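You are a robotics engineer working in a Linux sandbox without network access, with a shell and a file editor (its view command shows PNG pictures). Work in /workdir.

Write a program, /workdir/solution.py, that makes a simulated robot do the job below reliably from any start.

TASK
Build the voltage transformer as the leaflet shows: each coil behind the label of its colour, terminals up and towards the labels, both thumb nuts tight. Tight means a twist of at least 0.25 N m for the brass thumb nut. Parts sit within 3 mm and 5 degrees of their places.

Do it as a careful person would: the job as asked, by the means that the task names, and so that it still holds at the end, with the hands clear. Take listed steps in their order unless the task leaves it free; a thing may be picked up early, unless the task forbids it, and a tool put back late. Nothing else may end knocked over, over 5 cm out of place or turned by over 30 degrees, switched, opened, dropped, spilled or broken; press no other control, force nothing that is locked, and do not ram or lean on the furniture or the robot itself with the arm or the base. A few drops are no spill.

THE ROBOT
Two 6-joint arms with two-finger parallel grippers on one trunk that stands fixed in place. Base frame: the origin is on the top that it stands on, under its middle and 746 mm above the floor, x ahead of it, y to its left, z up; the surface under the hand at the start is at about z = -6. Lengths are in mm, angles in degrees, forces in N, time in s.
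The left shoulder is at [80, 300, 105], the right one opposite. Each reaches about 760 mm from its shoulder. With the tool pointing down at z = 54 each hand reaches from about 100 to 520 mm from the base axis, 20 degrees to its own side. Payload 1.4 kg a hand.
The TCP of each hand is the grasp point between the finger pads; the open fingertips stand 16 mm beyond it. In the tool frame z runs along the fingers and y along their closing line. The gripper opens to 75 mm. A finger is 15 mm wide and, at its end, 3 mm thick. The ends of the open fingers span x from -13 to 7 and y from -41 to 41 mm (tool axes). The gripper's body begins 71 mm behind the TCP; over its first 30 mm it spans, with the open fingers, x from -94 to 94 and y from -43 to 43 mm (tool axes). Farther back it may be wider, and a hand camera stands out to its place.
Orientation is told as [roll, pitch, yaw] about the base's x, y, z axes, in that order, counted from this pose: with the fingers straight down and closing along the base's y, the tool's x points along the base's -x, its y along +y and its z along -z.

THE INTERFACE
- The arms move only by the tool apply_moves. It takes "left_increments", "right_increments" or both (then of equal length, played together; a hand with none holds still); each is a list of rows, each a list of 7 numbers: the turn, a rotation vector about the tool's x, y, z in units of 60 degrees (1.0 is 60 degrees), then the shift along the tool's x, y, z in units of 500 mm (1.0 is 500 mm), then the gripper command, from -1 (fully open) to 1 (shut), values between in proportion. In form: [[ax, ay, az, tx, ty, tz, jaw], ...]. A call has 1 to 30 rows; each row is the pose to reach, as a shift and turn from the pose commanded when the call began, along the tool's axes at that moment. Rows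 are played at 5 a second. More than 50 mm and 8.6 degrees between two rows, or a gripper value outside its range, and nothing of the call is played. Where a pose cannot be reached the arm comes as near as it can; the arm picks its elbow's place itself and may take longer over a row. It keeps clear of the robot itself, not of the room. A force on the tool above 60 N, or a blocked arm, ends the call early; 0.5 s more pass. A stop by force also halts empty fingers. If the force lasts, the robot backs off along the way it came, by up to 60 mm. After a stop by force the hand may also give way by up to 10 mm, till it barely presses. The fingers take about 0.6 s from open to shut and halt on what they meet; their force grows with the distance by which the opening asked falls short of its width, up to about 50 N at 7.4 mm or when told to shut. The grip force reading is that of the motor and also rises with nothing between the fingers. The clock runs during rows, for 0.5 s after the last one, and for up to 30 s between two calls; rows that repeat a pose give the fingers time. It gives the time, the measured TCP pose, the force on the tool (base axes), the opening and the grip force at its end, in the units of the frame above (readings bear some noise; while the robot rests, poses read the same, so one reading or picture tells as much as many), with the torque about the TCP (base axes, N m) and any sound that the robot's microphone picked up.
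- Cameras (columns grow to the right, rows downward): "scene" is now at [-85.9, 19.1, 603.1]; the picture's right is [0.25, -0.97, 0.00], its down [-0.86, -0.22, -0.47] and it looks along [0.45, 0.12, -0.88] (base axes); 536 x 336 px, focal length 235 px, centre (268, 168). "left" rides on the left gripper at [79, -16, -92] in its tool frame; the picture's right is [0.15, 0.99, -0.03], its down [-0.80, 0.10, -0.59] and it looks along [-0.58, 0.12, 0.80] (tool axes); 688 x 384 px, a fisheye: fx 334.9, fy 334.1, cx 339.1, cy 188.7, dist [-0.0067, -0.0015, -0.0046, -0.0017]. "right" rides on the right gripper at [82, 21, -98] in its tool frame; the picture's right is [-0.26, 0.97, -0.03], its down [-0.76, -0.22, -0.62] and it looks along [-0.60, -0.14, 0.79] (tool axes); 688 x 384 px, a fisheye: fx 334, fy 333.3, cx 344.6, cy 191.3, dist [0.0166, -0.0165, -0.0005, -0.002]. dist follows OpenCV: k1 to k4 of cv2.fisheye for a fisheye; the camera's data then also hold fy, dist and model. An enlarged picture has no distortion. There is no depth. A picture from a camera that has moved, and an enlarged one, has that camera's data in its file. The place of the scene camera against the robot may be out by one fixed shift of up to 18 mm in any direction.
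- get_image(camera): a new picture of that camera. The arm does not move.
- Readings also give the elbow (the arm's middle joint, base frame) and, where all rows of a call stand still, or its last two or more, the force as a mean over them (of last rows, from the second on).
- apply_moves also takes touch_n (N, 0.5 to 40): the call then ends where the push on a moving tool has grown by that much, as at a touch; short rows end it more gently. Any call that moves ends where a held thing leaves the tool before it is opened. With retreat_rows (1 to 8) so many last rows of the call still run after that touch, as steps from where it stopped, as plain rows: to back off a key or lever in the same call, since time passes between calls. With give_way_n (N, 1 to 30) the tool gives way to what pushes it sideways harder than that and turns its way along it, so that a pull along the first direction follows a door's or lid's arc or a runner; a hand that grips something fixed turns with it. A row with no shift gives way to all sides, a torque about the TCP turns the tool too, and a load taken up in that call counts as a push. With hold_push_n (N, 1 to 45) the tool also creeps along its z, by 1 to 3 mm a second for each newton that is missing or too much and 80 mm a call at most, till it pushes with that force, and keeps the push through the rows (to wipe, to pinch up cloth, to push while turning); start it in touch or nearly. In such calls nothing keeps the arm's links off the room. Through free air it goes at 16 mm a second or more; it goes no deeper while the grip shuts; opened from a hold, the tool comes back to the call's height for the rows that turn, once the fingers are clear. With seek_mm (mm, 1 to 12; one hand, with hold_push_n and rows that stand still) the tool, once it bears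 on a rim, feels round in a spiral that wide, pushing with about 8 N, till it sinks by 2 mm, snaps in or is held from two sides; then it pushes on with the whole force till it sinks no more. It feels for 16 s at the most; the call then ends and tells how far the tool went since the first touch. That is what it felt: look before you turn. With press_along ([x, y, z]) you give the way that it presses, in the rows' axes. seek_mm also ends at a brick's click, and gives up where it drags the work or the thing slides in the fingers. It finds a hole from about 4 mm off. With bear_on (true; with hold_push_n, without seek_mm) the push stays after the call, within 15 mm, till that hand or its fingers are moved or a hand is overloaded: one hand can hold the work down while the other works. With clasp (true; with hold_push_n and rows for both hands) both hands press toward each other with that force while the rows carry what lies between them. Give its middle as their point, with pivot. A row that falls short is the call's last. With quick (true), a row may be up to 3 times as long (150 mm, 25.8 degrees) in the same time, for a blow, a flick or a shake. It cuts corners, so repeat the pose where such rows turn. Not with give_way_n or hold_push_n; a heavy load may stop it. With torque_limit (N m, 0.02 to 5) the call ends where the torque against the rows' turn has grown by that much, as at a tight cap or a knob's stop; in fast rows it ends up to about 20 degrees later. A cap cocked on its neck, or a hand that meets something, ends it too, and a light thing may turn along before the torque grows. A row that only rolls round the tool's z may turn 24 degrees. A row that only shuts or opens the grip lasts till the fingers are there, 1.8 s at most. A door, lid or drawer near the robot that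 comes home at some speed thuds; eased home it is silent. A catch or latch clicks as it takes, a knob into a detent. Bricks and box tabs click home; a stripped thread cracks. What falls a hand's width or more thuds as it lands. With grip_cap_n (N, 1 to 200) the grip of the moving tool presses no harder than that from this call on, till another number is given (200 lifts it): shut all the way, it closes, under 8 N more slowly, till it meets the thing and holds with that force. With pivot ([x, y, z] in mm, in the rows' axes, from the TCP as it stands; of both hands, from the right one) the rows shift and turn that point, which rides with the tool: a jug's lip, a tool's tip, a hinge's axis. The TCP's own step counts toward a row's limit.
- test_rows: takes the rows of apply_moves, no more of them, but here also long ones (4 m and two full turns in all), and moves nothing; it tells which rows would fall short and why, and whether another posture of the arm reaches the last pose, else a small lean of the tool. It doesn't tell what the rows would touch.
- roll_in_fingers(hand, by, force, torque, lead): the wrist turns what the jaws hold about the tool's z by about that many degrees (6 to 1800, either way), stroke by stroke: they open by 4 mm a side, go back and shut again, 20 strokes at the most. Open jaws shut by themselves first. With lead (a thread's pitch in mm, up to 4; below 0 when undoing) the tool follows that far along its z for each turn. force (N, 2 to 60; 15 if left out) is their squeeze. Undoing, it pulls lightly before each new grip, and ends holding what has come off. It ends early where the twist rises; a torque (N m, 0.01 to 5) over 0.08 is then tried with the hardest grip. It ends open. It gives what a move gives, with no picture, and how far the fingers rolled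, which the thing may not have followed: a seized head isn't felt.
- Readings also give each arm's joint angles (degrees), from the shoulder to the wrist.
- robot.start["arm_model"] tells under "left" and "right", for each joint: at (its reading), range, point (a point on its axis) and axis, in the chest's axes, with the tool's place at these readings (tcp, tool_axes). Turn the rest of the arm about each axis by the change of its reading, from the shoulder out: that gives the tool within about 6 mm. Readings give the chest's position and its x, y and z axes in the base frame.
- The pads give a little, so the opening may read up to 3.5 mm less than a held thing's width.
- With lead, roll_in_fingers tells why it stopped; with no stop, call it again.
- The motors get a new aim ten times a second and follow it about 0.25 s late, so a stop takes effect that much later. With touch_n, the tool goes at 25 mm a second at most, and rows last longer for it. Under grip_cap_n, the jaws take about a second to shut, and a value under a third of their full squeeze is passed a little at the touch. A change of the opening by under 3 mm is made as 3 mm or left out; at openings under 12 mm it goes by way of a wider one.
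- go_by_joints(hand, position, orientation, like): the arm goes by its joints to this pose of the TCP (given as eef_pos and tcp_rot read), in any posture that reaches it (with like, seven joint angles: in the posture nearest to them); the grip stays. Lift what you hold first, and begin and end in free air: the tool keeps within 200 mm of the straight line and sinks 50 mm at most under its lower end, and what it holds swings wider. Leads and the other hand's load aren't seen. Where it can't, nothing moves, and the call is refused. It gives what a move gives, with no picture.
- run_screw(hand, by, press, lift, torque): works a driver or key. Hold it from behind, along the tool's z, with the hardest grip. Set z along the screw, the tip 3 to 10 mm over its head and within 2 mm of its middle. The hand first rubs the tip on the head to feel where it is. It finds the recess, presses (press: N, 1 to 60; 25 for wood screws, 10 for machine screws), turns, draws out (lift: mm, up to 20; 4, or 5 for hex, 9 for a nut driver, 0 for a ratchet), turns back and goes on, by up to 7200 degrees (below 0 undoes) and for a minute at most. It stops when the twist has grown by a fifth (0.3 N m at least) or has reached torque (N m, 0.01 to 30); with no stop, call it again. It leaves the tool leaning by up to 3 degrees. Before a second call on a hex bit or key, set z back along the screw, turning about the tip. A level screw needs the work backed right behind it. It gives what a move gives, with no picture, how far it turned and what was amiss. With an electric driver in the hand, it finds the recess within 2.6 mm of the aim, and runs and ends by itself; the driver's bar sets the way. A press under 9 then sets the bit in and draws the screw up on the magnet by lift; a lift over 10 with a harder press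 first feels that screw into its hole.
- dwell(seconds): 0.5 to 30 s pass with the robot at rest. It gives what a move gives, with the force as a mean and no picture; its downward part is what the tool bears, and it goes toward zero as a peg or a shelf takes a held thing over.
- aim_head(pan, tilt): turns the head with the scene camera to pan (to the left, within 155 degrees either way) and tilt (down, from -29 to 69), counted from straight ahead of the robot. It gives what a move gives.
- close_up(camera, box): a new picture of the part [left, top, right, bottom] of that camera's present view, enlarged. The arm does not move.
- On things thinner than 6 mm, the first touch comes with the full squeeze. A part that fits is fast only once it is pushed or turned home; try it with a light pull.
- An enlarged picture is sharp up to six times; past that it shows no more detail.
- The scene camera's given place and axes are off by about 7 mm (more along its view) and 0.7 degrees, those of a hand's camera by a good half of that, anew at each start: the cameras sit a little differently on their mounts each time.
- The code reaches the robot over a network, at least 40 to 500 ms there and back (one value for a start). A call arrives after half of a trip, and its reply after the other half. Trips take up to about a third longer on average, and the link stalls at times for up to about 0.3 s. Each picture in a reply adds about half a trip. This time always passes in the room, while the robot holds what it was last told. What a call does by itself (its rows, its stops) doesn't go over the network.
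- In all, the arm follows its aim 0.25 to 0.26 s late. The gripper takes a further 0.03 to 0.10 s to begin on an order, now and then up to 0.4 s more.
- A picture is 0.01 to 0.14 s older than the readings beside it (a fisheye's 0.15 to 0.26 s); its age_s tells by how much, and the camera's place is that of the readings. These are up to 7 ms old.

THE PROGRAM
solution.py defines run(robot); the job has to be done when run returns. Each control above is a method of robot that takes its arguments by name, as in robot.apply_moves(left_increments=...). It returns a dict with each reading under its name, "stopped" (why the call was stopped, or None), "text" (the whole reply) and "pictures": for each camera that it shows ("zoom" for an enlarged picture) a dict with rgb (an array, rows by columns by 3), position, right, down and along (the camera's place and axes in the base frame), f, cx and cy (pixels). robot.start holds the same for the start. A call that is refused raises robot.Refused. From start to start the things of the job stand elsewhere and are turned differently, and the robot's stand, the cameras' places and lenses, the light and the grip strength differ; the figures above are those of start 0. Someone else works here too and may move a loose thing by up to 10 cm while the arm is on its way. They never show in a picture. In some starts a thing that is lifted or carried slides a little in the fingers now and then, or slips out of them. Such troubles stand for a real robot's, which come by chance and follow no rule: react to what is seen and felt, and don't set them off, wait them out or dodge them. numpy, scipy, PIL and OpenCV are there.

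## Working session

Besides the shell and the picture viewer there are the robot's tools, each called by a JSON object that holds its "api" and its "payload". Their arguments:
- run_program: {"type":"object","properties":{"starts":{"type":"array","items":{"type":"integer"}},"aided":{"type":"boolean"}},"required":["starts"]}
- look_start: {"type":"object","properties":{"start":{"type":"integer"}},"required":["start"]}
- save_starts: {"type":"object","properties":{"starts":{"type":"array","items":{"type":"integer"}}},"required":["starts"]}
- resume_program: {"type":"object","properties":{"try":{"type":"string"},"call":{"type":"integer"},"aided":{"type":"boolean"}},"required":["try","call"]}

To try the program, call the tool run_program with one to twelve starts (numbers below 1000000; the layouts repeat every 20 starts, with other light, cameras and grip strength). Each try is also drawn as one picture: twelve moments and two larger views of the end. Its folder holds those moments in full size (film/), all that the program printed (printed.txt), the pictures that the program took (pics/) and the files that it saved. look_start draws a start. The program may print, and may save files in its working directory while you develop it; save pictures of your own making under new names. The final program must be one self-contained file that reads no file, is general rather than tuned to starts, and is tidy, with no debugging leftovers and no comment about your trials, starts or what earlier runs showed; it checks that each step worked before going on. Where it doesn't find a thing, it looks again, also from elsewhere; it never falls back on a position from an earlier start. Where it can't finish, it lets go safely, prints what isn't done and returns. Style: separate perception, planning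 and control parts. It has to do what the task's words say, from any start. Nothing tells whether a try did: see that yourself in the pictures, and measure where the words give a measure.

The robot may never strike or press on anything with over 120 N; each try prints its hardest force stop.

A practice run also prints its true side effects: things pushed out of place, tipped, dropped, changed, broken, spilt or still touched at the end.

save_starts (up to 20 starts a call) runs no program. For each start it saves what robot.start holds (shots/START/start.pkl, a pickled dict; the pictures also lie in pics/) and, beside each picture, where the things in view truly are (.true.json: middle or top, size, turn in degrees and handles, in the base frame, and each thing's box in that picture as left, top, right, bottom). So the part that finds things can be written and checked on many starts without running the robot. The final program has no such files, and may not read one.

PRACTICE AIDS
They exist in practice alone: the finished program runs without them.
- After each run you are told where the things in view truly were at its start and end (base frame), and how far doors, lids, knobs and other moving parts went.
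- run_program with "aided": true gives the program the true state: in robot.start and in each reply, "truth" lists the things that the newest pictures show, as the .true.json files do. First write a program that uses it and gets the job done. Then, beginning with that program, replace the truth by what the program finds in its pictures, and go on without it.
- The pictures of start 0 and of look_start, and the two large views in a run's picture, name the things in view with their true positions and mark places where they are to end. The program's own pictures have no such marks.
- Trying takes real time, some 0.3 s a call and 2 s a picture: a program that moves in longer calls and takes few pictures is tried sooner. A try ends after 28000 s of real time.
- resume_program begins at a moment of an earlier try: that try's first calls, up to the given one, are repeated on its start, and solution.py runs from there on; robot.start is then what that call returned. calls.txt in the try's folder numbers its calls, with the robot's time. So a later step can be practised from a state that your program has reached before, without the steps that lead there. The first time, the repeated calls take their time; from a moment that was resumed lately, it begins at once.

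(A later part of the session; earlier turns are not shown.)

```bash
cd /workdir && cat src/e_world.py src/f_eyes.py
```

```text
# ======================================================================================
# Perception: what is known of the table, the things and the robot's own errors
# ======================================================================================

class Belief:
    """A Kalman filter over named groups of numbers, corrected by measured poses."""

    def __init__(self):
        self.slots, self.mean, self.covariance = {}, np.zeros(0), np.zeros((0, 0))

    def __getitem__(self, name):
        return self.mean[self.slots[name]]

    def reset(self, name, spread, mean=0.0):
        if name not in self.slots:
            self.slots[name] = len(self.mean) + np.arange(len(spread))
            self.mean = np.pad(self.mean, (0, len(spread)))
            self.covariance = np.pad(self.covariance, (0, len(spread)))
        self.fade(name, spread, 0.0)
        self.mean[self.slots[name]] = mean

    def fade(self, name, spread, kept):
        slots = self.slots[name]
        self.mean[slots] *= kept
        self.covariance[slots] *= kept
        self.covariance[:, slots] *= kept
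        self.loosen(name, math.sqrt(1 - kept ** 2) * np.array(spread))

    def loosen(self, name, spread):
        self.covariance[self.slots[name], self.slots[name]] += np.square(spread)

    def slopes(self, predict):
        """How the predicted pose twists with each number."""
        back, step = inverse(predict()), 1e-3
        changes = []
        for slot in range(len(self.mean)):
            self.mean[slot] += step
            changes.append(back @ predict())
            self.mean[slot] -= step
        changes = np.array(changes) / step
        return np.c_[np.degrees(changes[:, (2, 0, 1), (1, 2, 0)]), changes[:, :3, 3]].T

    def doubt(self, predict):
        """The covariance of a twist of the predicted pose."""
        slopes = self.slopes(predict)
        return slopes @ self.covariance @ slopes.T

    def correct(self, predict, measured, noise, gate=60.0):
        """Takes in a measured pose, unless it is too unlikely."""
        slopes, before = self.slopes(predict), self.mean
        weight = np.linalg.inv(slopes @ self.covariance @ slopes.T + noise)
        miss = to_twist(inverse(predict()) @ measured)
        trace("miss", miss, miss @ weight @ miss)
        if miss @ weight @ miss > gate:
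            return False
        gain = self.covariance @ slopes.T @ weight
        for _ in range(3):
            miss = to_twist(inverse(predict()) @ measured)
            self.mean = before + gain @ (miss + slopes @ (self.mean - before))
        kept = np.eye(len(before)) - gain @ slopes
        self.covariance = kept @ self.covariance @ kept.T + gain @ noise @ gain.T
        return True


@dataclass(eq=False)
class Thing:
    kind: Kind
    place: str = None  # "table", "core", "left", "right", or None while that isn't known
    local: np.ndarray = None  # its pose in that place's frame
    shape: Shape = field(init=False)  # the core's grows with the parts on it

    def __post_init__(self):
        self.shape = self.kind.shape


def weight_on(joints):
    """Roughly how hard the arm's own weight turns each joint."""
    upper, fore, hand = np.radians(np.moveaxis(np.cumsum(joints[..., 1:4], axis=-1), -1, 0))
    swing = np.radians(joints[..., 4])
    wrist = -np.sin(hand) * (0.4 + 0.6 * np.cos(swing))
    elbow = np.cos(fore - 0.24) + 0.3 * wrist
    return np.stack([0 * swing, elbow + 1.5 * np.sin(upper), elbow, wrist,
                     -np.sin(swing) * np.cos(hand), 0 * swing], axis=-1)


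class ArmState:
    """Where an arm truly is, given what its motors read and the errors learnt so far."""

    WANDER = (0.2, 0.25, 0.25, 0.4, 0.35, 0.3)

    def __init__(self, side, belief, start):
        self.side, self.belief = side, belief
        self.told_mount = inverse(read_tool(start, side)) @ camera_pose(start["pictures"][side])
        self.palm = palm_body(self.told_mount)
        belief.reset((side, "root"), (0.5, 0.8, 0.3, 7, 3, 4), (0, -0.7, 0, 0, 0, 2))
        belief.reset((side, "offsets"), (0.8, 0.8, 1.2, 3.0, 2.0, 2.5))
        belief.reset((side, "flex"), [0.5] * 6, 0.4)
        belief.reset((side, "play"), [0.2] * 6, (0.12, 0.3, 0, 0, 0.15, 0))
        belief.reset((side, "wander"), self.WANDER)
        belief.reset((side, "mount"), (0.5, 0.5, 0.5, 3, 3, 6))
        self.motors, self.trailing = read_joints(start, side), 0.0
        self.take(start)

    def take(self, reading):
        motors = solve_joints(shift(*-arm_root(self.side)) @ read_tool(reading, self.side))
        moved = norm(motors - self.motors)
        if moved > 0.05:
            self.belief.fade((self.side, "wander"), self.WANDER, 0.95 * math.exp(-moved / 60))
        self.trailing = np.clip(self.trailing - (motors[0] - self.motors[0]) / 0.2, -1, 1)
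        self.motors = motors
        self.opening = reading[self.side + "_grip_width"]

    def error(self, joints):
        offsets, flex, play, wander = (self.belief[self.side, name]
                                       for name in ("offsets", "flex", "play", "wander"))
        weight = weight_on(joints)
        flank = np.tanh(weight / 0.08)
        flank[..., 0] = self.trailing
        return offsets + flex * weight + play * flank + wander

    def motors_for(self, joints):
        return joints - self.error(joints - self.error(joints - self.error(joints)))

    def joints_for(self, tools):
        return solve_joints(inverse(self.root) @ tools)

    @property
    def root(self):
        return shift(*arm_root(self.side)) @ from_twist(self.belief[self.side, "root"])

    @property
    def joints(self):
        return self.motors + self.error(self.motors)

    @property
    def tool(self):
        return self.root @ link_poses(self.joints)[-1]

    @property
    def mount(self):
        return self.told_mount @ from_twist(self.belief[self.side, "mount"])

    def bodies(self, joints, opening):
        """Upper arm, forearm, wrist, palm and fingers, each with its pose."""
        poses = self.root @ link_poses(joints)
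        return list(zip([*LINK_BODIES, self.palm, finger_body(round(opening))], [*poses, poses[-1]]))


class World:
    """All that is known, in a frame near the base frame in which the table is level."""

    def __init__(self, start):
        self.belief = Belief()
        self.belief.reset("table", [8.0], -5.0)
        self.belief.reset("head", (0.6, 0.6, 0.6, 5, 5, 9))
        self.belief.reset("mast", (7, 7, 7))
        self.told_head = camera_pose(start["pictures"]["scene"])
        self.arms = {side: ArmState(side, self.belief, start) for side in SIDES}
        self.things = [Thing(kind) for kind in (LEAFLET, CORE, RED_COIL, BLUE_COIL, COLLAR, COLLAR,
                                                NUT, NUT, BAR, YOKE)]
        self.core = self.things[1]
        self.red_side = 0  # below zero: the red label is at the core's -x end
        self.table_outline = np.array([arm_root(side)[:2] + (x, 0) for side in SIDES for x in both(40)])

    def take(self, reading):
        for arm in self.arms.values():
            arm.take(reading)

    @property
    def table_height(self):
        return self.belief["table"][0]

    def camera(self, name):
        if name in self.arms:
            return self.arms[name].tool @ self.arms[name].mount
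        return shift(*self.belief["mast"]) @ self.told_head @ from_twist(self.belief["head"])

    def on_table(self, x, y, yaw):
        return shift(x, y, self.table_height) @ turn(yaw * Z)

    def frame(self, thing):
        if thing.place == "table":
            return self.on_table(*self.belief[thing])
        return self.pose(self.core) if thing.place == "core" else self.arms[thing.place].tool

    def pose(self, thing):
        return self.frame(thing) @ thing.local

    def put(self, thing, place, pose, spread=30.0):
        """Notes that the thing is now in that place, at about that pose."""
        thing.place = place
        if place == "table":
            self.belief.reset(thing, [spread] * 3, (*pose[:2, 3], heading(pose[:3, 0])))
            thing.local = np.eye(4)
        else:
            thing.local = inverse(self.frame(thing)) @ pose

    def fasten(self, part):
        """Makes a seated part one with the core."""
        self.core.shape = self.core.shape.joined(part.shape, part.local)
        self.things.remove(part)

    def held_by(self, side):
        return next((thing for thing in self.things if thing.place == side), None)

    def widen_table(self, points):
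        points = np.vstack([self.table_outline, points])
        self.table_outline = points[ConvexHull(points).vertices]

    def overhang(self, points):
        """How far each point lies outside the table's outline."""
        along = unit(np.roll(self.table_outline, -1, axis=0) - self.table_outline)
        outward = along[:, ::-1] * (1, -1)
        return (points[..., :2] @ outward.T - (self.table_outline * outward).sum(axis=1)).max(axis=-1)

    def fixtures(self):
        return [(MAST, np.eye(4))] + [(ARM_FOOT, shift(*arm_root(side))) for side in SIDES]


# ======================================================================================
# Perception: finding and following things with the three cameras
# ======================================================================================

class TableMap:
    """The table top as one camera sees it, drawn from above."""

    CELL = 3.0

    def __init__(self, world, camera, views):
        self.world, self.views = world, views
        self.eye = world.camera(camera)
        xs, ys = np.meshgrid(np.arange(-300, 1000, self.CELL), np.arange(-900, 900, self.CELL))
        self.points = np.dstack([xs, ys, np.full(xs.shape, world.table_height)])
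        self.pixels = [view.project(carry(inverse(self.eye), self.points)) for view in views]
        self.rgb = self.gather([view.smooth for view in views])
        self.green = has_colour(cv2.blur(self.rgb, (3, 3)), "green")
        solid = cv2.erode(self.green.astype(np.uint8), np.ones((7, 7), np.uint8))
        for outline in cv2.findContours(solid, cv2.RETR_EXTERNAL, cv2.CHAIN_APPROX_SIMPLE)[0]:
            if cv2.contourArea(outline) * self.CELL ** 2 > 8000:
                corners = cv2.approxPolyDP(cv2.convexHull(outline), 2, True)[:, 0]
                world.widen_table(self.points[corners[:, 1], corners[:, 0], :2])
        self.on_table = world.overhang(self.points) < 10

    def gather(self, images):
        result = np.zeros(self.points.shape[:2] + images[0].shape[2:], images[0].dtype)
        for view, pixels, image in zip(self.views, self.pixels, images):
            inside = view.holds(pixels, -0.6)
            result[inside] = view.sample(image, pixels)[inside]
        return result

    def patches(self, kind, screens, keep=4):
        """The likeliest places of the kind, by patches of its colour and size amid the green."""
        free = (self.gather([1 - view.covered(screens) for view in self.views]) > 0) & self.on_table
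        mask = (has_colour(self.rgb, kind.colour) & free).astype(np.uint8)
        size = kind.shape.body.high - kind.shape.body.low
        mask = cv2.morphologyEx(mask, cv2.MORPH_OPEN, np.ones((2, 2), np.uint8))
        grown = cv2.dilate(mask, np.ones((7, 7), np.uint8))
        count, labels, _, middles = cv2.connectedComponentsWithStats(grown)
        area, rim, green = (np.bincount(labels[cells], minlength=count) for cells in
                            (mask > 0, free & (mask == 0), free & (mask == 0) & self.green))
        share = (area + 1e-3) * self.CELL ** 2 / (size[0] * size[1])
        merit = np.minimum(share, 1.5 / share) * (0.2 + green / (rim + 1))
        places = []
        for label in np.argsort(-merit)[:keep]:
            if merit[label] > 0.1:
                point = self.points[0, 0] + self.CELL * np.r_[middles[label], 0]
                sight = self.eye[:3, 3] - point
                places.append((point + sight * min(0.7 * size[2], 30) / sight[2])[:2])
        return places


def leaflet_places(world, view, eye, screens, keep=3):
    """The likeliest poses of the leaflet: a printed board that is lighter than all around it."""
    shade = np.log(view.smooth.min(axis=2) + 20)
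    light = cv2.morphologyEx(shade, cv2.MORPH_CLOSE, np.ones((7, 7)))
    layers = np.dstack([light, cv2.blur(light - shade, (21, 21))])
    layers[view.covered(screens) > 0] = np.nan
    layers = np.pad(layers, ((1, 1), (1, 1), (0, 0)), constant_values=np.nan)
    edges = LEAFLET.shape.edges[::4]
    inward = np.cross(edges[:, 6:9], edges[:, 3:6])
    spots = np.mgrid[0:1000:16, -800:800:16, 0:1].reshape(3, -1).T
    spots = spots[world.overhang(spots) < 60]
    found = []
    for yaw in range(0, 360, 4):
        pose = inverse(eye) @ world.on_table(0, 0, yaw)
        outer, inner, middle = (view.sample(layers, 1 + view.project(
            carry(pose, edges[:, :3] + depth * inward) + (spots @ eye[:3, :3])[:, None]).clip(-1, view.size))
            for depth in (-18, 18, 80))
        merit = (np.nansum(np.clip((inner - outer)[..., 0] - 0.1, -0.3, 0.4), axis=1)
                 + np.nansum(np.clip(10 * middle[..., 1] - 0.4, -0.3, 0.1), axis=1))
        found.append((merit.max(), world.on_table(*spots[merit.argmax(), :2], yaw)))
    return [pose for _, pose in sorted(found, key=lambda item: -item[0])[:keep]]


class Eyes:
    """Takes pictures and brings the world's knowledge up to date with them."""

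    SURE, ENOUGH = 0.75, 0.55  # shares of a shape's edges that have to be found
    PLAY_IN_HAND = (1.0, 3.0, 1.0, 2.0, 0.7, 2.0)  # spreads of a twist in the tool's frame
    PLAY_ON_CORE = (1.5, 1.5, 2.0, 0.8, 0.8, 3.0)  # and in the core's

    def __init__(self, robot, world):
        self.robot, self.world = robot, world
        self.lenses = {name: View(picture) for name, picture in robot.start["pictures"].items()}

    def picture(self, camera, box=None):
        if box is None:
            view = View(self.robot.get_image(camera=camera)["pictures"][camera])
        else:
            box = [int(edge) for edge in box]
            view = View(self.robot.close_up(camera=camera, box=box)["pictures"]["zoom"])
        if camera == "scene":
            self.world.told_head = view.told_pose
        return view

    def close_up(self, camera, points, margin):
        """An enlarged view of points given in the camera's frame, or None if they are out of it."""
        lens = self.lenses[camera]
        points = points[lens.holds(lens.project(points)) & (unit(points)[:, 2] > 0.65)]
        if len(points) < 12:
            return None
        pixels = lens.project(points[:, None] + margin * np.array([X, Y, -X, -Y])).reshape(-1, 2)
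        low, high = pixels.min(axis=0), pixels.max(axis=0)
        half = np.maximum(high - low, lens.size / 6) / 2
        corners = np.clip((low + high) / 2 + [-half, half], 0, lens.size)
        return self.picture(camera, corners.ravel())

    def screens(self, camera, but=None):
        """What may hide a thing from the camera."""
        world = self.world
        screens = [(body, pose, 4.0) for body, pose in world.fixtures()]
        for side, arm in world.arms.items():
            bodies = arm.bodies(arm.joints, arm.opening)
            screens += ([(*bodies[0], 5.0), (*bodies[-1], 1.5)] if side == camera
                        else [(body, pose, 5.0) for body, pose in bodies])
        screens += [(thing.shape.body, world.pose(thing), 6.0 if thing.kind is LEAFLET else 1.0)
                    for thing in world.things if thing.place and thing is not but]
        back = inverse(world.camera(camera))
        return [(body, back @ pose, margin) for body, pose, margin in screens]

    def match(self, tracker, expected, covariance, turns=(np.zeros(3),)):
        """The best fit near the expected pose; turns are rotation vectors to try about it."""
        spread = np.sqrt(np.diag(covariance))
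        fits = [tracker.refine(expected, expected, covariance)] if spread[3:].max() < 5 else []
        if not fits or fits[0].support < self.SURE:
            sight = unit(expected[:3, 3])
            depth = math.sqrt(sight @ expected[:3, :3] @ covariance[3:, 3:] @ expected[:3, :3].T @ sight)
            middle = shift(*tracker.shape.edges[:, :3].mean(axis=0))
            starts = [shift(*(k * depth * sight)) @ expected @ middle @ turn(vector) @ inverse(middle)
                      for k in ((-1.5, 0, 1.5) if depth > 0.015 * norm(expected[:3, 3]) else (0,))
                      for vector in turns]
            fits += [tracker.refine(pose, expected, covariance, (3, 2, 2, 1.4, 1, 0.6, 0.3, 0.15, 0, 0))
                     for pose in tracker.search(starts, 4 + 3 * spread[3:].max())]
        return max(fits, key=lambda fit: fit.support, default=Fit(expected, np.zeros((6, 6)), 0.0, 0))

    def believe(self, predict, fit, roughness=1.0):
        floor = roughness * np.repeat([0.15, 0.1 + norm(fit.pose[:3, 3]) / 800], 3)
        noise = 2 * np.linalg.inv(fit.information + 1e-4 * np.eye(6)) + np.diag(floor ** 2)
        return self.world.belief.correct(predict, fit.pose, noise)

    def seen_by(self, camera, thing):
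        return lambda: inverse(self.world.camera(camera)) @ self.world.pose(thing)

    def measure_mount(self, side):
        """Learns how the hand's camera sits, from its view of the open fingers."""
        arm, shape = self.world.arms[side], fingertip_shape()

        def predict():
            return inverse(arm.mount)

        view = self.close_up(side, carry(predict(), shape.edges[:, :3]), 12)
        fit = self.match(Tracker(view, shape), predict(), self.world.belief.doubt(predict))
        return fit.support > 0.65 and self.believe(predict, fit)

    def in_sight(self, thing, camera):
        """The thing's edge points that the camera should see, in its frame."""
        pose = self.seen_by(camera, thing)()
        edges = carry(pose, thing.shape.seen_from(inverse(pose)[:3, 3])[0])
        tracker = Tracker(self.lenses[camera], thing.shape, self.screens(camera, thing))
        return edges[tracker.unhidden(edges) & (unit(edges)[:, 2] > 0.65)]

    def follow(self, thing, camera, view=None):
        """Measures a thing that stands on the table. None: hidden; False: not where it was."""
        edges = self.in_sight(thing, camera)
        if len(edges) < 40:
            return None
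        predict = self.seen_by(camera, thing)
        covariance = self.world.belief.doubt(predict) + np.diag([0.3, 0.3, 0.3, 1, 1, 1])
        spread = np.sqrt(np.diag(covariance))
        view = view or self.close_up(camera, edges, 6 + 3 * spread[3:].max())
        tracker = Tracker(view, thing.shape, self.screens(camera, thing))
        yaws = spread[2] * np.array([-1.5, 0, 1.5] if spread[2] > 1.2 else [0])
        fit = self.match(tracker, predict(), covariance, np.outer(yaws, Z))
        trace("follow", thing, camera, view, fit, tracker.screens, predict())
        if fit.count < 35:
            return None
        return fit.support > self.ENOUGH and self.believe(predict, fit)

    def inspect(self, part, camera, view=None):
        """Measures a part in a hand or on the core. None: hidden; False: not there."""
        edges = self.in_sight(part, camera)
        if len(edges) < 25:
            return None
        spread = np.array(self.PLAY_ON_CORE if part.place == "core" else self.PLAY_IN_HAND)
        axes = np.kron(np.eye(2), part.local[:3, :3].T)
        loosest = spread[:3].argmax()
        turns = np.outer(spread[loosest] * np.arange(-4, 5), axes[:3, loosest])
        tracker = Tracker(view or self.close_up(camera, edges, 12), part.shape, self.screens(camera, part))
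        expected = self.seen_by(camera, part)()
        fit = self.match(tracker, expected, axes @ np.diag(spread ** 2) @ axes.T, turns)
        trace("inspect", part, camera, tracker.view, fit, tracker.screens, expected)
        if fit.support < self.ENOUGH or fit.count < 20:
            return False
        self.world.put(part, part.place, self.world.camera(camera) @ fit.pose)
        return True

    def compare(self, part, camera):
        """Measures the core and a part on it or over it in one picture."""
        core = self.world.core
        view = self.close_up(camera, np.vstack([self.in_sight(thing, camera) for thing in (part, core)]), 8)
        if view is None:
            return None, None
        return self.follow(core, camera, view), self.inspect(part, camera, view)

    def identify(self, thing, camera, guesses, reach):
        """Looks closely for a lost thing at about the guessed poses."""
        kind, eye = thing.kind, self.world.camera(camera)
        guesses = [inverse(eye) @ pose for pose in guesses]
        view = self.close_up(camera, np.vstack([carry(pose, thing.shape.body.points[::3])
                                                for pose in guesses]), reach)
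        if view is None:
            return False
        tracker = Tracker(view, thing.shape, self.screens(camera, thing))
        covariance = np.diag([1.0, 1.0, 10, 30, 30, 15]) ** 2
        widths = max(1.0, thing.shape.step / 3) * np.array([3, 3, 2, 2, 1.4, 1, 0.6, 0.3, 0.15, 0, 0])
        fits = []
        for pose in tracker.search(guesses, reach, 4):
            pose[:3, 3] *= (self.world.table_height - eye[2, 3]) / (eye[2, :3] @ pose[:3, 3])
            fits.append(tracker.refine(pose, pose, covariance, widths))
        fit = max(fits, key=lambda fit: fit.support * fit.count / (fit.count + 20), default=None)
        if fit is None:
            return False
        trace("identify", thing, camera, view, fit, tracker.screens, fit.pose)
        whole = len(thing.shape.seen_from(inverse(fit.pose)[:3, 3])[0])
        if (fit.support < kind.clarity or fit.support * fit.count < (0.2 if kind is LEAFLET else 0.4) * whole
                or tracker.colour_share(fit.pose, kind.colour) < 0.25):
            return False
        if kind.marks:
            ways = [fit.pose @ turn(yaw * Z) for yaw in np.arange(0, 360, 360 / kind.lookalikes)]
            votes = [tracker.coloured(pose, kind.marks, kind.mark_colours).mean() for pose in ways]
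            trace("votes", votes)
            if max(votes) < sorted(votes)[-2] + 0.5:
                return False
            pose = ways[np.argmax(votes)]
            fit = tracker.refine(pose, pose, covariance)
        if kind is CORE:
            red, blue = (tracker.coloured(fit.pose, kind.marks, [colour]) for colour in ("red", "blue"))
            self.world.red_side += np.sign(np.array(kind.marks)[:, 0]) @ (red - blue)
        self.world.put(thing, "table", eye @ fit.pose)
        if not self.believe(self.seen_by(camera, thing), fit, 12 if kind is LEAFLET else 1):
            thing.place = None
        return thing.place is not None

    def search(self, camera):
        """Looks for all lost things in the camera's present view."""
        world = self.world
        whole = self.picture(camera)
        half = whole.size // 2
        views = [whole] if camera in SIDES else [self.picture(camera, [*(half * at), *(half * at + half)])
                                                 for at in itertools.product((0, 1), repeat=2)]
        table = TableMap(world, camera, views)
        for thing in world.things:
            if thing.place or (thing.kind is YOKE and not world.core.place):
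                continue
            screens, radius = self.screens(camera), thing.shape.body.radius
            if thing.kind is LEAFLET:
                self.identify(thing, camera, leaflet_places(world, whole, table.eye, screens), 25)
                continue
            yaws = np.arange(0, 360 / thing.kind.lookalikes, 360 / radius)
            for place in table.patches(thing.kind, screens):
                guesses = [world.on_table(*place, yaw) for yaw in yaws]
                if self.identify(thing, camera, guesses, 10 + 0.4 * radius):
                    break
```

```bash
cd /workdir && cat src/g_plan.py src/h_control.py
```

```text
# ======================================================================================
# Planning: clear paths, grips and the way of a part to its seat
# ======================================================================================

LEVERS = np.radians([450, 450, 380, 240, 180, 110])  # mm that the hand goes for a degree of each joint
FOLDED = np.array([0.0, -32.0, 7.0, -15.0, 0.0, 0.0])
HOVER = STUD_TOP + 12  # height on the core at which a part is brought over the studs
APPROACH_SLACK, RELEASE_SLACK = 18.0, 9.0  # how much wider than a part the fingers open
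SLIDES = {COLLAR: 54.0, RED_COIL: 44.0, BLUE_COIL: 44.0}  # how far a part may slide home by itself
FIRST_STROKE = 120  # how far a nut is turned before it is first let go


def other(side):
    return "right" if side == "left" else "left"


class Clearance:
    """What one arm has to keep clear of, with the other arm where it is or else folded."""

    def __init__(self, world, side, but=None, folded=False):
        self.world, self.arm = world, world.arms[side]
        twin = world.arms[other(side)]
        self.obstacles = [(body, pose, 3.0) for body, pose in world.fixtures()]
        self.obstacles += [(body, pose, 10.0) for body, pose in
                           twin.bodies(FOLDED if folded else twin.joints, twin.opening)]
        self.obstacles += [(thing.shape.body, world.pose(thing), 8.0 if thing.kind is LEAFLET else 0.0)
                           for thing in world.things if thing.place not in (None, side) and thing is not but]
        self.middles = np.array([carry(pose, body.middle) for body, pose, _ in self.obstacles])
        self.radii = np.array([body.radius + extra for body, _, extra in self.obstacles])

    def body_gap(self, body, pose, far):
        near = norm(self.middles - carry(pose, body.middle), axis=1) < self.radii + body.radius + far
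        for obstacle, where, extra in itertools.compress(self.obstacles, near):
            if body is not LINK_BODIES[0] or obstacle is not ARM_FOOT:
                far = body.gap(pose, obstacle, where, far + extra) - extra
        return far

    def gaps(self, joints, opening, far, in_transit=False):
        """Each link's distance from all else. The fingers may be at the table, except in transit."""
        bodies = self.arm.bodies(joints, opening)
        load = self.world.held_by(self.arm.side)
        if in_transit and load:
            bodies.append((load.shape.body, bodies[-1][1] @ load.local))
        gaps = np.array([self.body_gap(body, pose, far) for body, pose in bodies], float)
        for index, (body, pose) in enumerate(bodies[3:], 3):
            gaps[index] = body.gap(pose, *bodies[0], gaps[index])
            if in_transit or body is self.arm.palm:
                lowest = (body.points @ pose[2, :3]).min() + pose[2, 3]
                gaps[index] = min(gaps[index], lowest - self.world.table_height)
        return gaps

    def overhang(self, joints):
        """How far the hand reaches out past the table, where walls may be."""
        tool = self.arm.root @ link_poses(joints)[-1]
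        return max(0.0, self.world.overhang(carry(tool, self.arm.palm.points[::8])).max())


def plan_path(world, side, goal, opening, margin=22.0):
    """Joint postures that lead the arm to the goal in straight, clear legs, or None."""
    clearance, start = Clearance(world, side), world.arms[side].joints
    end_gaps = [(end, clearance.gaps(end, opening, margin + 2, True)) for end in (start, goal)]
    overhang = 20 + max(map(clearance.overhang, (start, goal)))

    def spare(joints):
        if clearance.overhang(joints) > overhang:
            return -1.0
        needed = np.min([gaps - 1.5 + 0.1 * norm((joints - end) * LEVERS) for end, gaps in end_gaps], axis=0)
        needed[0] = min(needed[0], margin / 3)
        return (clearance.gaps(joints, opening, margin + 25, True) - np.minimum(needed, margin)).min()

    def is_clear(a, b):
        length, gone = norm((b - a) * LEVERS), 6.0
        while gone < length:
            room = spare(a + (b - a) * gone / length)
            if room < 0:
                return False
            gone += 10 + room
        return True

    if is_clear(start, goal):
        return [goal]
    random = np.random.default_rng(0)
    for count, scatter in ((40, 0.5), (120, 1.0)):
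        shares = np.clip(random.uniform(-0.3, 1.3, (count, 1)) + random.normal(0, 0.2, (count, 6)), 0, 1)
        vias = start + (goal - start) * shares + scatter * random.normal(
            (0, -16, -8, -4, 0, 0), (10, 14, 16, 12, 8, 8), (count, 6))
        vias = np.clip(vias, JOINT_LOW + 6, JOINT_HIGH - 6)
        nodes = np.array([start, goal, *(via for via in vias if spare(via) >= 0)])
        lengths = norm((nodes[:, None] - nodes) * LEVERS, axis=2) ** 1.15 + 1
        checked = set()
        while len(checked) < 8 * count:
            onward = dijkstra(lengths, indices=1, return_predecessors=True)[1]
            if onward[0] < 0:
                break
            route = [0]
            while route[-1] != 1:
                leg = route[-1], onward[route[-1]]
                if leg not in checked and not is_clear(*nodes[list(leg)]):
                    lengths[leg] = lengths[leg[::-1]] = np.inf
                checked.add(leg)
                if lengths[leg] == np.inf:
                    break
                route.append(leg[1])
            else:
                return list(nodes[route[1:]])
    return None


@dataclass(frozen=True, eq=False)
class Grip:
    pose: np.ndarray  # of the tool, in the part's frame
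    width: float
    cost: float = 0.0


@functools.lru_cache(maxsize=None)
def grips_of(kind):
    """The ways to hold a part: fingers flat on two sides, leaning about their closing line."""
    size = kind.shape.body.high - kind.shape.body.low
    top = min(size[2], COIL_HEIGHT)
    spots = np.mgrid[-30:8:0.5, -14:17:0.5].reshape(2, -1).T
    sides = ConvexHull(PAD).equations
    pad = np.insert(spots[(spots @ sides[:, :2].T + sides[:, 2] <= 0.2).all(axis=1)], 1, 0, axis=1)
    grips = []
    for yaw, tilt, aside in itertools.product(range(0, 360 // kind.symmetry, 90), range(-48, 67, 6),
                                              (-15, 0, 15) if kind is COLLAR else (0,)):
        width = size[0 if yaw % 180 else 1]
        lean = turn(-tilt * Y) @ DOWN
        points = carry(lean, pad)
        height = max(1.5, top - 22) - points[:, 2].min()
        middle = points[points[:, 2] + height < top, 0].mean()
        if width < FULL_OPENING - 12:
            grips.append(Grip(turn(yaw * Z) @ shift(aside - middle, 0, height) @ lean, width,
                              (tilt / 50) ** 2 + abs(aside) / 30))
    return grips


def backed_off(tools, distance=48.0):
    """The tool poses drawn back, halfway between straight up and along the fingers."""
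    tools = np.array(tools)
    tools[..., :3, 3] += distance * unit(Z - tools[..., :3, 2])
    return tools


def room_at(arm, tools):
    """How many degrees the arm's joints have to spare at the tool poses."""
    return joint_room(arm.motors_for(arm.joints_for(tools)))


def free_spots(world, part, count=24):
    """Places on the table, well apart, where the part can be set down."""
    spots = np.mgrid[80:560:20, -420:421:20, 0:1].reshape(3, -1).T + (0, 0, world.table_height + 5)
    gaps = np.minimum(-world.overhang(spots), 130)
    for body, pose in world.fixtures() + [(thing.shape.body, world.pose(thing)) for thing in world.things
                                          if thing.place == "table" and thing is not part]:
        local = carry(inverse(pose), spots)
        gaps = np.minimum(gaps, norm((local - np.clip(local, body.low, body.high))[:, :2], axis=1))
    merit = np.where(gaps > part.shape.body.radius + 20, gaps - 0.1 * np.abs(spots[:, 1]), -np.inf)
    chosen = []
    while len(chosen) < count and merit.max() > -np.inf:
        chosen.append(spots[merit.argmax(), :2])
        merit[norm(spots[:, :2] - chosen[-1], axis=1) < 65] = -np.inf
    return chosen


@dataclass
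class Hold:
    """An arm holding a part at one pose."""
    side: str
    grip: Grip
    pose: np.ndarray
    is_seat: bool
    short_by: float  # how far above a seat the fingers have to let go


class Router:
    """Finds how a part gets to its seat, set down and taken anew on the way where need be."""

    REGRIP_COST = 5.0

    def __init__(self, world, part, seat):
        self.world, self.part = world, part
        self.clearances = {side: Clearance(world, side, part, folded=True) for side in SIDES}
        self.hands = [(side, grip) for side in SIDES for grip in grips_of(part.kind)]
        if part.place in SIDES:
            self.hands.append((part.place, Grip(inverse(part.local), world.arms[part.place].opening + 2)))
        self.rise = HOVER - seat[2, 3]
        self.ways = np.array([turn(yaw * Z) for yaw in np.arange(0, 360, 360 / part.kind.symmetry)])
        self.stations, self.short_by = [], {}
        self.costs = np.zeros((0, len(self.hands), len(self.ways)))
        self.add_stations([world.pose(world.core) @ seat], is_seat=True)
        self.add_stations([world.pose(part)])
        if part.place in SIDES:
            self.costs[1] = np.inf

    def add_stations(self, poses, is_seat=False):
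        """Rates each hand, grip and way round at these poses of the part by the joints' room."""
        costs = np.zeros((len(poses), *self.costs.shape[1:]))
        for index, (side, grip) in enumerate(self.hands):
            tools = np.array(poses)[:, None] @ self.ways @ grip.pose
            clear = shift(z=self.rise) @ tools if is_seat else backed_off(tools)
            room = room_at(self.world.arms[side], np.array([tools, clear])).min(axis=0)
            if is_seat and self.part.kind is NUT:
                room = np.min([np.roll(room, ahead, axis=1) for ahead in range(FIRST_STROKE // 15 + 1)], axis=0)
            costs[:, index] = np.where(room > 1.5, grip.cost / 2 + 4 * np.exp(-room.clip(0) / 5), np.inf)
        self.stations += poses
        self.costs = np.concatenate([self.costs, costs])

    def check(self, station, hand, way):
        """Adds what obstacles cost to one rating."""
        side, grip = self.hands[hand]
        clearance = self.clearances[side]
        tool = self.stations[station] @ self.ways[way] @ grip.pose
        if station:
            tools, heights, slack = [tool, backed_off(tool, 24), backed_off(tool)], [0] * 3, APPROACH_SLACK
        else:
            heights = np.linspace(self.rise, 0, pieces(self.rise, 6) + 1)
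            tools, slack = [shift(z=max(height, 4)) @ tool for height in heights], RELEASE_SLACK
            if self.part.kind is NUT:
                tools += [self.stations[0] @ shift(z=NUT_HEIGHT) @ self.ways[way - ahead] @ grip.pose
                          for ahead in range(FIRST_STROKE // 15 + 1)]
                heights = [0] * len(tools)
        gap, short_by, cost = 20.0, np.inf, clearance.overhang(clearance.arm.joints_for(tool)) / 40
        for pose, height in zip(tools, heights):
            here = clearance.gaps(clearance.arm.joints_for(pose), grip.width + slack, gap).min()
            if not station and here < 8 and short_by <= SLIDES.get(self.part.kind, 0):
                break
            gap, short_by = here, height
            if gap < 2:
                cost = np.inf
                break
        self.short_by[station, hand, way] = short_by
        self.costs[station, hand, way] += cost + short_by / 15 + 4 * math.exp(-max(gap, 0) / 5)

    def cheapest(self):
        """The best route by the present ratings, as (station, hand, way) in order."""
        best = self.costs.min(axis=2)
        holding, links = best[0], []
        for _ in range(3):
            lying = best[1:] + holding
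            via = best[1:] + lying.min(axis=1, keepdims=True) + self.REGRIP_COST
            links.append((np.where(via.min(axis=0) < holding, 1 + via.argmin(axis=0), 0), lying.argmin(axis=1)))
            holding = np.minimum(holding, via.min(axis=0))
        hand = len(self.hands) - 1 if self.part.place in SIDES else np.argmin(best[1] + holding)
        route = [] if self.part.place in SIDES else [(1, hand)]
        for next_station, next_hand in reversed(links):
            station = next_station[hand]
            if station:
                route += [(station, hand), (station, next_hand[station - 1])]
                hand = route[-1][1]
        return [(*stop, self.costs[stop].argmin()) for stop in route + [(0, hand)]]

    def route(self):
        """The holds from where the part is to its seat, or None."""
        while True:
            route = self.cheapest()
            cost = sum(self.costs[stop] for stop in route)
            unchecked = [stop for stop in route if stop not in self.short_by]
            if cost > self.REGRIP_COST and len(self.stations) == 2:
                self.add_stations([self.world.on_table(*spot, yaw) for spot in free_spots(self.world, self.part)
                                   for yaw in range(0, 360 // self.part.kind.symmetry, 30)])
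            elif cost == np.inf:
                return None
            elif not unchecked:
                trace("route", self.part.kind.name, round(cost, 1), len(self.short_by), [(self.hands[h][0], self.stations[s][:2, 3].round(), round(angle_between(self.hands[h][1].pose[:3, 0], Z) - 90), round(self.costs[s, h, w], 1), round(self.short_by[s, h, w])) for s, h, w in route])
                return [Hold(*self.hands[hand], self.stations[station] @ self.ways[way], station == 0,
                             self.short_by[station, hand, way]) for station, hand, way in route]
            else:
                self.check(*min(unchecked))


# ======================================================================================
# Control: moving the arms
# ======================================================================================

class Setback(Exception):
    """A step went wrong in a way that a new attempt may mend."""


class Arm:
    """Drives one arm to true poses, making up for its learnt errors, its sag and its friction."""

    def __init__(self, robot, world, side, aims):
        self.robot, self.world, self.side, self.state = robot, world, side, world.arms[side]
        self.aims = aims  # the motor angles last commanded, of both arms
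        self.lead = np.zeros(6)  # how far the command has to lie beyond the wanted motor angles
        self.wanted = self.state.motors
        self.opening = FULL_OPENING
        self.reading = robot.start

    def send(self, aims, openings, **options):
        """Plays motor angles with openings as the rows of one call; tells why it was stopped."""
        back = inverse(link_poses(self.aims[self.side])[-1])
        rows = [[*to_twist(back @ link_poses(aim)[-1]) / np.repeat([60, 500], 3), 1 - 2 * opening / FULL_OPENING]
                for aim, opening in zip(aims, openings)]
        self.reading = self.robot.apply_moves(**{self.side + "_increments": np.array(rows).tolist()}, **options)
        self.world.take(self.reading)
        self.aims[self.side], self.opening = aims[-1], openings[-1]
        if self.reading["stopped"]:
            trace("stopped", self.reading["text"][:300])
            self.aims.update({side: arm.motors for side, arm in self.world.arms.items()})
        return self.reading["stopped"]

    def aims_along(self, path, step):
        """Motor angles for rows that lead through the postures, at most step mm apart."""
        aims = [self.aims[self.side]]
        for joints in path:
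            self.wanted = self.state.motors_for(joints)
            aim = np.clip(self.wanted + self.lead, JOINT_LOW - 1, JOINT_HIGH + 1)
            tools = [link_poses(between)[-1] for between in np.linspace(aims[-1], aim, 5)]
            twists = 4 * np.array([to_twist(inverse(a) @ b) for a, b in zip(tools, tools[1:])])
            count = max(pieces(norm(twists[:, :3], axis=1).max(), 7.0), pieces(norm(twists[:, 3:], axis=1).max(), step))
            aims += list(np.linspace(aims[-1], aim, count + 1)[1:])
        return aims[1:]

    def follow(self, path, step=30.0, rest=2):
        aims = self.aims_along(path, step)
        aims += aims[-1:] * rest
        for rows in np.array_split(aims, pieces(len(aims), 30)):
            stop = self.send(rows, [self.opening] * len(rows))
            if stop:
                raise Setback(stop)

    def travel(self, goal, short_by=0.0):
        """Goes to a posture on a clear path, or stops that far before its end."""
        path = plan_path(self.world, self.side, goal, max(self.opening, self.state.opening))
        if path is None:
            raise Setback("the arm has no clear path")
        path.insert(0, self.state.joints)
        gone = np.cumsum([0, *norm(np.diff(path, axis=0) * LEVERS, axis=1)])
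        end = gone[-1] - short_by
        if end > 0:
            last = np.array([np.interp(end, gone, angles) for angles in np.transpose(path)])
            self.follow(path[1:np.searchsorted(gone, end)] + [last])

    def glide(self, tool, step=8.0, rest=2):
        """Moves the tool on a straight line."""
        here = self.state.tool
        count = pieces(norm(tool[:3, 3] - here[:3, 3]), 15)
        tools = np.array([blend(here, tool, share) for share in np.linspace(0, 1, count + 1)[1:]])
        self.follow(self.state.joints_for(tools), step, rest)

    def lag(self):
        """By what shift the tool has come to rest short of where it was sent."""
        return (link_poses(self.wanted)[-1] - link_poses(self.state.motors)[-1])[:3, 3]

    def learn_lead(self, gain=0.7, bearing=False):
        """Makes up for the last move's lag in the next. While bearing on something, not in height."""
        wanted = self.wanted
        if bearing:
            wanted = solve_joints(shift(z=-self.lag()[2]) @ link_poses(wanted)[-1])
        self.lead = np.clip(self.lead + gain * (wanted - self.state.motors), -6, 6)

    def settle(self, tool, tolerance=1.2):
        for _ in range(5):
            self.glide(tool)
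            self.learn_lead()
            if norm(self.lag() * (1, 1, 1.5)) < tolerance:
                break

    def open(self, opening, rows=4):
        self.send([self.aims[self.side]] * rows, [min(opening, FULL_OPENING)] * rows)

    def shut(self, force):
        self.send([self.aims[self.side]] * 7, [0.0] * 7, grip_cap_n=force)

    def fold(self):
        if norm((self.state.joints - FOLDED) * LEVERS) > 25:
            self.lead = np.zeros(6)
            self.travel(FOLDED)
```

```bash
cd /workdir && cat src/i_job.py exp/trace.py exp/t1.py exp/ed.py exp/fakeworld.py exp/offline_route.py exp/log.sh exp/sheet.py; cat /tmp/a.py; ls runs
```

```text
# ======================================================================================
# Control: the steps of the job
# ======================================================================================

SQUEEZE = {COLLAR: 30.0, RED_COIL: 35.0, BLUE_COIL: 35.0}  # N; metal takes the hardest grip
HARDEST = 200.0


class Fitter:
    def __init__(self, robot):
        self.robot = robot
        self.world = World(robot.start)
        self.eyes = Eyes(robot, self.world)
        aims = {side: arm.motors for side, arm in self.world.arms.items()}
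        self.arms = {side: Arm(robot, self.world, side, aims) for side in SIDES}

    # Looking round

    def lost(self):
        return [thing for thing in self.world.things if not thing.place]

    def aim_head(self, pan, tilt):
        self.world.take(self.robot.aim_head(pan=float(pan), tilt=float(tilt)))
        self.robot.dwell(seconds=0.5)

    def take_bearings(self, side, count=2):
        """Measures the nearest things in the hand camera's view, which tells where the arm is."""
        things = sorted((thing for thing in self.world.things if thing.place == "table" and thing.kind is not LEAFLET),
                        key=lambda thing: norm(self.eyes.seen_by(side, thing)()[:3, 3]) / thing.shape.body.radius ** 0.5)
        return len(list(itertools.islice((thing for thing in things if self.eyes.follow(thing, side)), count)))

    def get_ready(self):
        world = self.world
        self.eyes.search("scene")
        for side in SIDES:
            self.eyes.measure_mount(side)
            self.take_bearings(side)
        leaflet = world.things[0]
        for side, arm in self.arms.items():
            tool = arm.state.tool
            if leaflet.place and arm.state.palm.gap(tool, leaflet.shape.body, world.pose(leaflet), 50) < 50:
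                along = world.pose(leaflet)[:3, 0]
                arm.glide(shift(*110 * along * np.sign(along @ (arm_root(side) - tool[:3, 3]))) @ tool, 15, 0)
            arm.fold()
        self.look_round()
        for side, arm in self.arms.items():
            toward = np.clip(heading(world.pose(world.core)[:3, 3] - arm_root(side)), -50, 50)
            for wrist in ((-15, 20, 35), (-25, -20, -35)):
                arm.travel(np.array([toward, -15, 0, *wrist]))
                self.take_bearings(side)
            arm.fold()

    def look_round(self):
        for pan, tilt in ((0, 58), (40, 55), (-40, 55)):
            if self.lost():
                self.aim_head(pan, tilt)
                self.eyes.search("scene")

    # Taking and setting down

    def see_lying(self, part, side):
        seen = self.eyes.follow(part, side)
        if not seen:
            part.place = None
            self.eyes.search(side)
            raise Setback(f"the {part.kind.name} isn't where it was")

    def see_held(self, part):
        if not self.eyes.inspect(part, part.place):
            raise Setback(f"the {part.kind.name} isn't in the fingers")

    def pick(self, part, hold):
        world, arm = self.world, self.arms[hold.side]
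        grip = inverse(world.pose(part)) @ hold.pose @ hold.grip.pose
        self.arms[other(hold.side)].fold()
        arm.lead = np.zeros(6)
        arm.opening = min(hold.grip.width + APPROACH_SLACK, FULL_OPENING)
        arm.travel(arm.state.joints_for(backed_off(world.pose(part) @ grip)))
        self.see_lying(part, arm.side)
        arm.glide(backed_off(world.pose(part) @ grip, 9))
        arm.learn_lead()
        self.see_lying(part, arm.side)
        arm.settle(world.pose(part) @ grip)
        arm.shut(SQUEEZE.get(part.kind, HARDEST))
        trace("width", arm.state.opening, arm.reading[arm.side + "_finger_force"])
        part.place, part.local = arm.side, inverse(hold.grip.pose)
        arm.glide(shift(z=10) @ arm.state.tool, 4, 0)
        arm.glide(backed_off(arm.state.tool, 40))
        arm.learn_lead()
        self.see_held(part)

    def set_down(self, part, hold):
        world, arm = self.world, self.arms[hold.side]
        arm.travel(arm.state.joints_for(backed_off(hold.pose @ inverse(part.local))))
        arm.learn_lead()
        self.take_bearings(arm.side, 1)
        self.see_held(part)
        tool = hold.pose @ inverse(part.local)
        arm.settle(shift(z=8) @ tool, 2.5)
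        arm.glide(shift(z=-2.5) @ tool, 3)
        world.put(part, "table", world.pose(part), 3)
        arm.open(hold.grip.width + APPROACH_SLACK)
        arm.lead = np.zeros(6)
        arm.glide(backed_off(tool))
        self.see_lying(part, arm.side)

    # Fitting

    def off_seat(self, part, seat):
        return to_twist(inverse(self.world.pose(self.world.core) @ seat) @ self.world.pose(part))

    def tool_over(self, part, seat, height):
        return self.world.pose(self.world.core) @ shift(z=height) @ seat @ inverse(part.local)

    def bring_over(self, part, seat):
        arm = self.arms[part.place]
        for short_by in (60, 0):
            arm.travel(arm.state.joints_for(self.tool_over(part, seat, HOVER - seat[2, 3])), short_by)
            arm.learn_lead()
            self.eyes.compare(part, arm.side)

    def lower(self, part, seat, mouth, end):
        """Lowers the part, by sight, past the mouth to the end; both are heights over its seat."""
        arm = self.arms[part.place]
        waits = presses = 0
        for _ in range(60):
            off = self.off_seat(part, seat)
            height, miss = off[5], norm(off[3:5]) + (0 if part.kind is NUT else 0.4 * abs(off[2]))
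            trace("lower", off, "mouth %.1f" % (height - mouth), "lag", arm.lag(), "lead", arm.lead, arm.reading[arm.side + "_wrist_force"])
            if height < end + 0.7:
                return
            if height > mouth + 3.5:
                goal = max(mouth + 2, min(height - 3, mouth + 0.3 * (height - mouth)))
            elif height > mouth + 0.8 and miss > 0.7 + 0.15 * waits:
                goal, waits = mouth + 2, waits + 1
            elif height > mouth - 3:
                goal, presses = min(height, mouth) - 3, presses + 1
                if presses % 6 == 0:
                    goal, waits = mouth + 6, 0
            else:
                goal = max(end - 0.7, height - 8)
            arm.glide(self.tool_over(part, seat, goal), 8 if goal > mouth else 2)
            arm.learn_lead(0.6, bearing=goal < mouth)
            if height > mouth - 3 or arm.lag()[2] < -3:
                self.eyes.compare(part, arm.side)
            if part.kind is NUT and presses >= 3:
                trace("nut rests", self.off_seat(part, seat), arm.lag())
                return
        raise Setback(f"the {part.kind.name} doesn't go on")

    def put_on(self, part, hold):
        world, arm = self.world, self.arms[hold.side]
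        seat = inverse(world.pose(world.core)) @ hold.pose
        self.bring_over(part, seat)
        mouth = (LIMB_TOP if part.kind in SLIDES else STUD_TOP) - seat[2, 3]
        if part.kind is NUT:
            return self.screw_on(part, seat, mouth)
        self.lower(part, seat, mouth, hold.short_by)
        clear = self.tool_over(part, seat, HOVER - seat[2, 3])
        arm.open(hold.grip.width + RELEASE_SLACK)
        part.place, part.local = "core", seat
        arm.lead = np.zeros(6)
        seen = self.eyes.compare(part, arm.side)
        trace("seated", part.kind.name, seen, self.off_seat(part, seat))
        arm.glide(clear, 12)
        world.fasten(part)

    def fit(self, kind, seat):
        world = self.world
        part = next(thing for thing in world.things if thing.kind is kind)
        while part in world.things:
            route = Router(world, part, seat).route()
            if route is None:
                raise Setback("no route")
            if part.place == "table":
                self.pick(part, route[0])
            elif route[0].is_seat:
                self.put_on(part, route[0])
            else:
                self.set_down(part, route[0])

    def build(self):
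        self.get_ready()
        red = np.sign(self.world.red_side) * LIMB_X
        for kind, x, z in ((COLLAR, red, RAIL_TOP), (COLLAR, -red, RAIL_TOP),
                           (RED_COIL, red, RAIL_TOP + COLLAR_HEIGHT), (BLUE_COIL, -red, RAIL_TOP + COLLAR_HEIGHT),
                           (YOKE, 0, LIMB_TOP), (BAR, 0, LIMB_TOP + YOKE_HEIGHT)):
            self.fit(kind, shift(x, 0, z))


def run(robot):
    Fitter(robot).build()


# ---- development only ----
import pickle, time, os
np.set_printoptions(precision=2,suppress=True,linewidth=200,legacy="1.25")
_N=[0];_T0=time.time();_DIR=['.']
def trace(tag,*a):
    if tag in('follow','inspect','identify'):
        thing,camera,view,fit,screens,expected=a
        _N[0]+=1
        tr=Tracker(view,thing.shape,screens)
        print(f'  [{_N[0]}] {tag} {thing.kind.name} {camera} sup {fit.support:.2f} n {fit.count} col {tr.colour_share(fit.pose,thing.kind.colour):.2f} d',to_twist(inverse(expected)@fit.pose))
        im=view.rgb.astype(np.uint8)[...,::-1].copy()
        for u,v in tr.expect(fit.pose)[0]: cv2.circle(im,(int(u*16),int(v*16)),18,(255,0,255),-1,cv2.LINE_AA,4)
        cv2.putText(im,f'{_N[0]} {tag} {thing.kind.name} {fit.support:.2f}',(4,40),0,.7,(0,255,255),2)
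        cv2.imwrite(f'{_DIR[0]}/v{_N[0]:03d}.jpg',im,[1,80])
    elif tag=='miss': print('      miss',a[0],'chi %.0f'%a[1])
    elif tag=='votes': print('      votes',np.array(a[0]))
    else: print(f'{time.time()-_T0:.0f}s',tag,*a)
def screw_on(self, part, seat, mouth):
    arm=self.arms[part.place];side=arm.side;w=self.world
    def say(tag):
        r=arm.reading;t=[x for x in r['text'].split('\n') if 'ound' in x or 'stop' in x]
        trace(tag,'lag',arm.lag(),'dq',arm.wanted-arm.state.motors,'F',r[side+'_wrist_force'],'M',r[side+'_moment'],'w',r[side+'_grip_width'],r[side+'_finger_force'],t)
    def look(tag):
        s=self.eyes.compare(part,side);trace(tag,s,self.off_seat(part,seat))
    self.lower(part,seat,mouth,0)
    h=self.off_seat(part,seat)[5];grip=inverse(part.local)
    def arc(a,b,h):
        C=w.pose(w.core)@seat
        arm.follow(arm.state.joints_for(np.array([C@shift(z=h)@turn(k*Z)@grip for k in np.linspace(a,b,pieces(abs(b-a),6)+1)[1:]])))
    arc(0,-120,h-1.5);say('turned');look('held')
    for k in range(9):
        arm.open(38);w.put(part,'core',w.pose(part));arm.lead=np.zeros(6);look('free')
        h=self.off_seat(part,seat)[5]
        arc(-120,0,h+1);say('back');look('free')
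        arm.shut(15);say('shut')
        arc(0,-120,h);say('turned')
    arm.open(38);look('free')
    w.fasten(part)
Fitter.screw_on=screw_on
def run(robot):
    f=Fitter(robot);f.get_ready()
    for kind,x,z in ((YOKE,0,102),(BAR,0,128),(NUT,35,137)): f.fit(kind,shift(x,0,z))
def sub(name,old,new,count=1):
    import glob
    p=glob.glob(f'/workdir/src/{name}*.py')[0];s=open(p).read()
    assert s.count(old)>=1 and (count==0 or s.count(old)==count),(name,s.count(old),old[:80])
    open(p,'w').write(s.replace(old,new))
def between(name,start,end,new):
    import glob
    p=glob.glob(f'/workdir/src/{name}*.py')[0];s=open(p).read()
    assert s.count(start)==1,(name,s.count(start),start)
    a=s.index(start);b=len(s) if end is None else s.index(end,a+len(start))
    open(p,'w').write(s[:a]+new+s[b:])
exec(open('/workdir/exp/lib.py').read());exec(open('/workdir/exp/trace.py').read())
import json
def fake_world(s):
    w=World(pickle.load(open(f'/workdir/shots/{s}/start.pkl','rb')))
    st=pickle.load(open(f'/workdir/shots/{s}/start.pkl','rb'))
    TableMap(w,'scene',[View(st['pictures']['scene'])])
    T=json.load(open(f'/workdir/shots/{s}/pics/000_scene.true.json'))['things']
    w.belief.reset('table',[1.],T[0]['foot_top_z'][0])
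    for t in T:
        th=next(x for x in w.things if x.kind.name in t['name'] and not x.place);w.put(th,'table',true_pose(t))
    w.things=[t for t in w.things if t.place]
    return w
STEPS0=[(COLLAR,-1,38.9),(COLLAR,1,38.9),(RED_COIL,-1,47.9),(BLUE_COIL,1,47.9),(YOKE,0,102),(BAR,0,128),(NUT,-1,137),(NUT,1,137)]
exec(open('/workdir/exp/fakeworld.py').read())
def trace(tag,name,cost,n,r): o.append('%s %.1f'%(name[:3]+name[-2:],cost)+''.join(' %s%d'%(a[0][0].upper(),a[2]) for a in r[::2])+(' drop%d'%r[-1][4] if r[-1][4] else ''))
for s in sys.argv[1:]:
    w=fake_world(s);o=[];t=time.time()
    for side in SIDES:
        if plan_path(w,side,FOLDED,75) is None: o.append('NOFOLD'+side)
        w.arms[side].motors=FOLDED
    o.append('gap %d %d'%tuple(Clearance(w,s).gap(FOLDED,75,99,True) for s in SIDES))
    for kind,x,z in STEPS0:
        p=next((p for p in w.things if p.kind is kind),None)
        if p is None: continue
        seat=shift(35*x,0,z);r=Router(w,p,seat).route()
        if r is None: o.append('NONE '+kind.name)
        w.put(p,'core',w.pose(w.core)@seat);w.fasten(p)
    print(s,'%.0fs'%(time.time()-t),' | '.join(o),flush=True)
#!/bin/bash
# usage: log.sh RUN PATTERN [width]
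grep -E "$2" /workdir/runs/$1/printed.txt | sed 's/  */ /g; s/\[ /[/g; s/array//g' | cut -c1-${3:-150}
import sys,cv2,numpy as np
d=sys.argv[1];cols=int(sys.argv[2]);w=int(sys.argv[3])
ims=[cv2.imread(f'{d}/v{int(n):03d}.jpg' if n.isdigit() else f'{d}/{n}') for n in sys.argv[4:]]
ims=[cv2.resize(i,(w,round(i.shape[0]*w/i.shape[1])),interpolation=cv2.INTER_AREA) for i in ims]
h=max(i.shape[0] for i in ims);W=np.zeros((h*((len(ims)+cols-1)//cols),w*cols,3),np.uint8)
for k,i in enumerate(ims): W[k//cols*h:k//cols*h+i.shape[0],k%cols*w:k%cols*w+w]=i
cv2.imwrite('/tmp/m.png',W)
import json,pickle,os,sys
ab={'transformer core':'CORE','pressboard collar':'col','red coil':'red','blue coil':'blu','iron yoke':'yoke','clamp bar':'bar','brass thumb nut':'nut','transformer leaflet':'LEAF'}
sizes=set()
for s in map(int,sys.argv[1:]):
    if not os.path.exists(f'shots/{s}/start.pkl'): continue
    o=[]
    for t in json.load(open(f'shots/{s}/pics/000_scene.true.json'))['things']:
        o.append('%s(%d,%d,%d%s)'%(ab.get(t['name'],t['name']),*t['centre'][:2],t['yaw'],'' if t['tilt']==0 else ' T%d'%t['tilt']))
        sizes.add((t['name'],tuple(t['size'])))
    print(s,t['foot_top_z'][0],' '.join(o))
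print(sizes)
002_start11
004_start11
005_start11
006_start11
007_start31
007_start6
007_start7
008_start0
008_start10
008_start12
008_start16
008_start31
008_start5
008_start6
008_start7
008_start9
009_start31
009_start6
010_start31
011_start6
012_start31
012_start6
```

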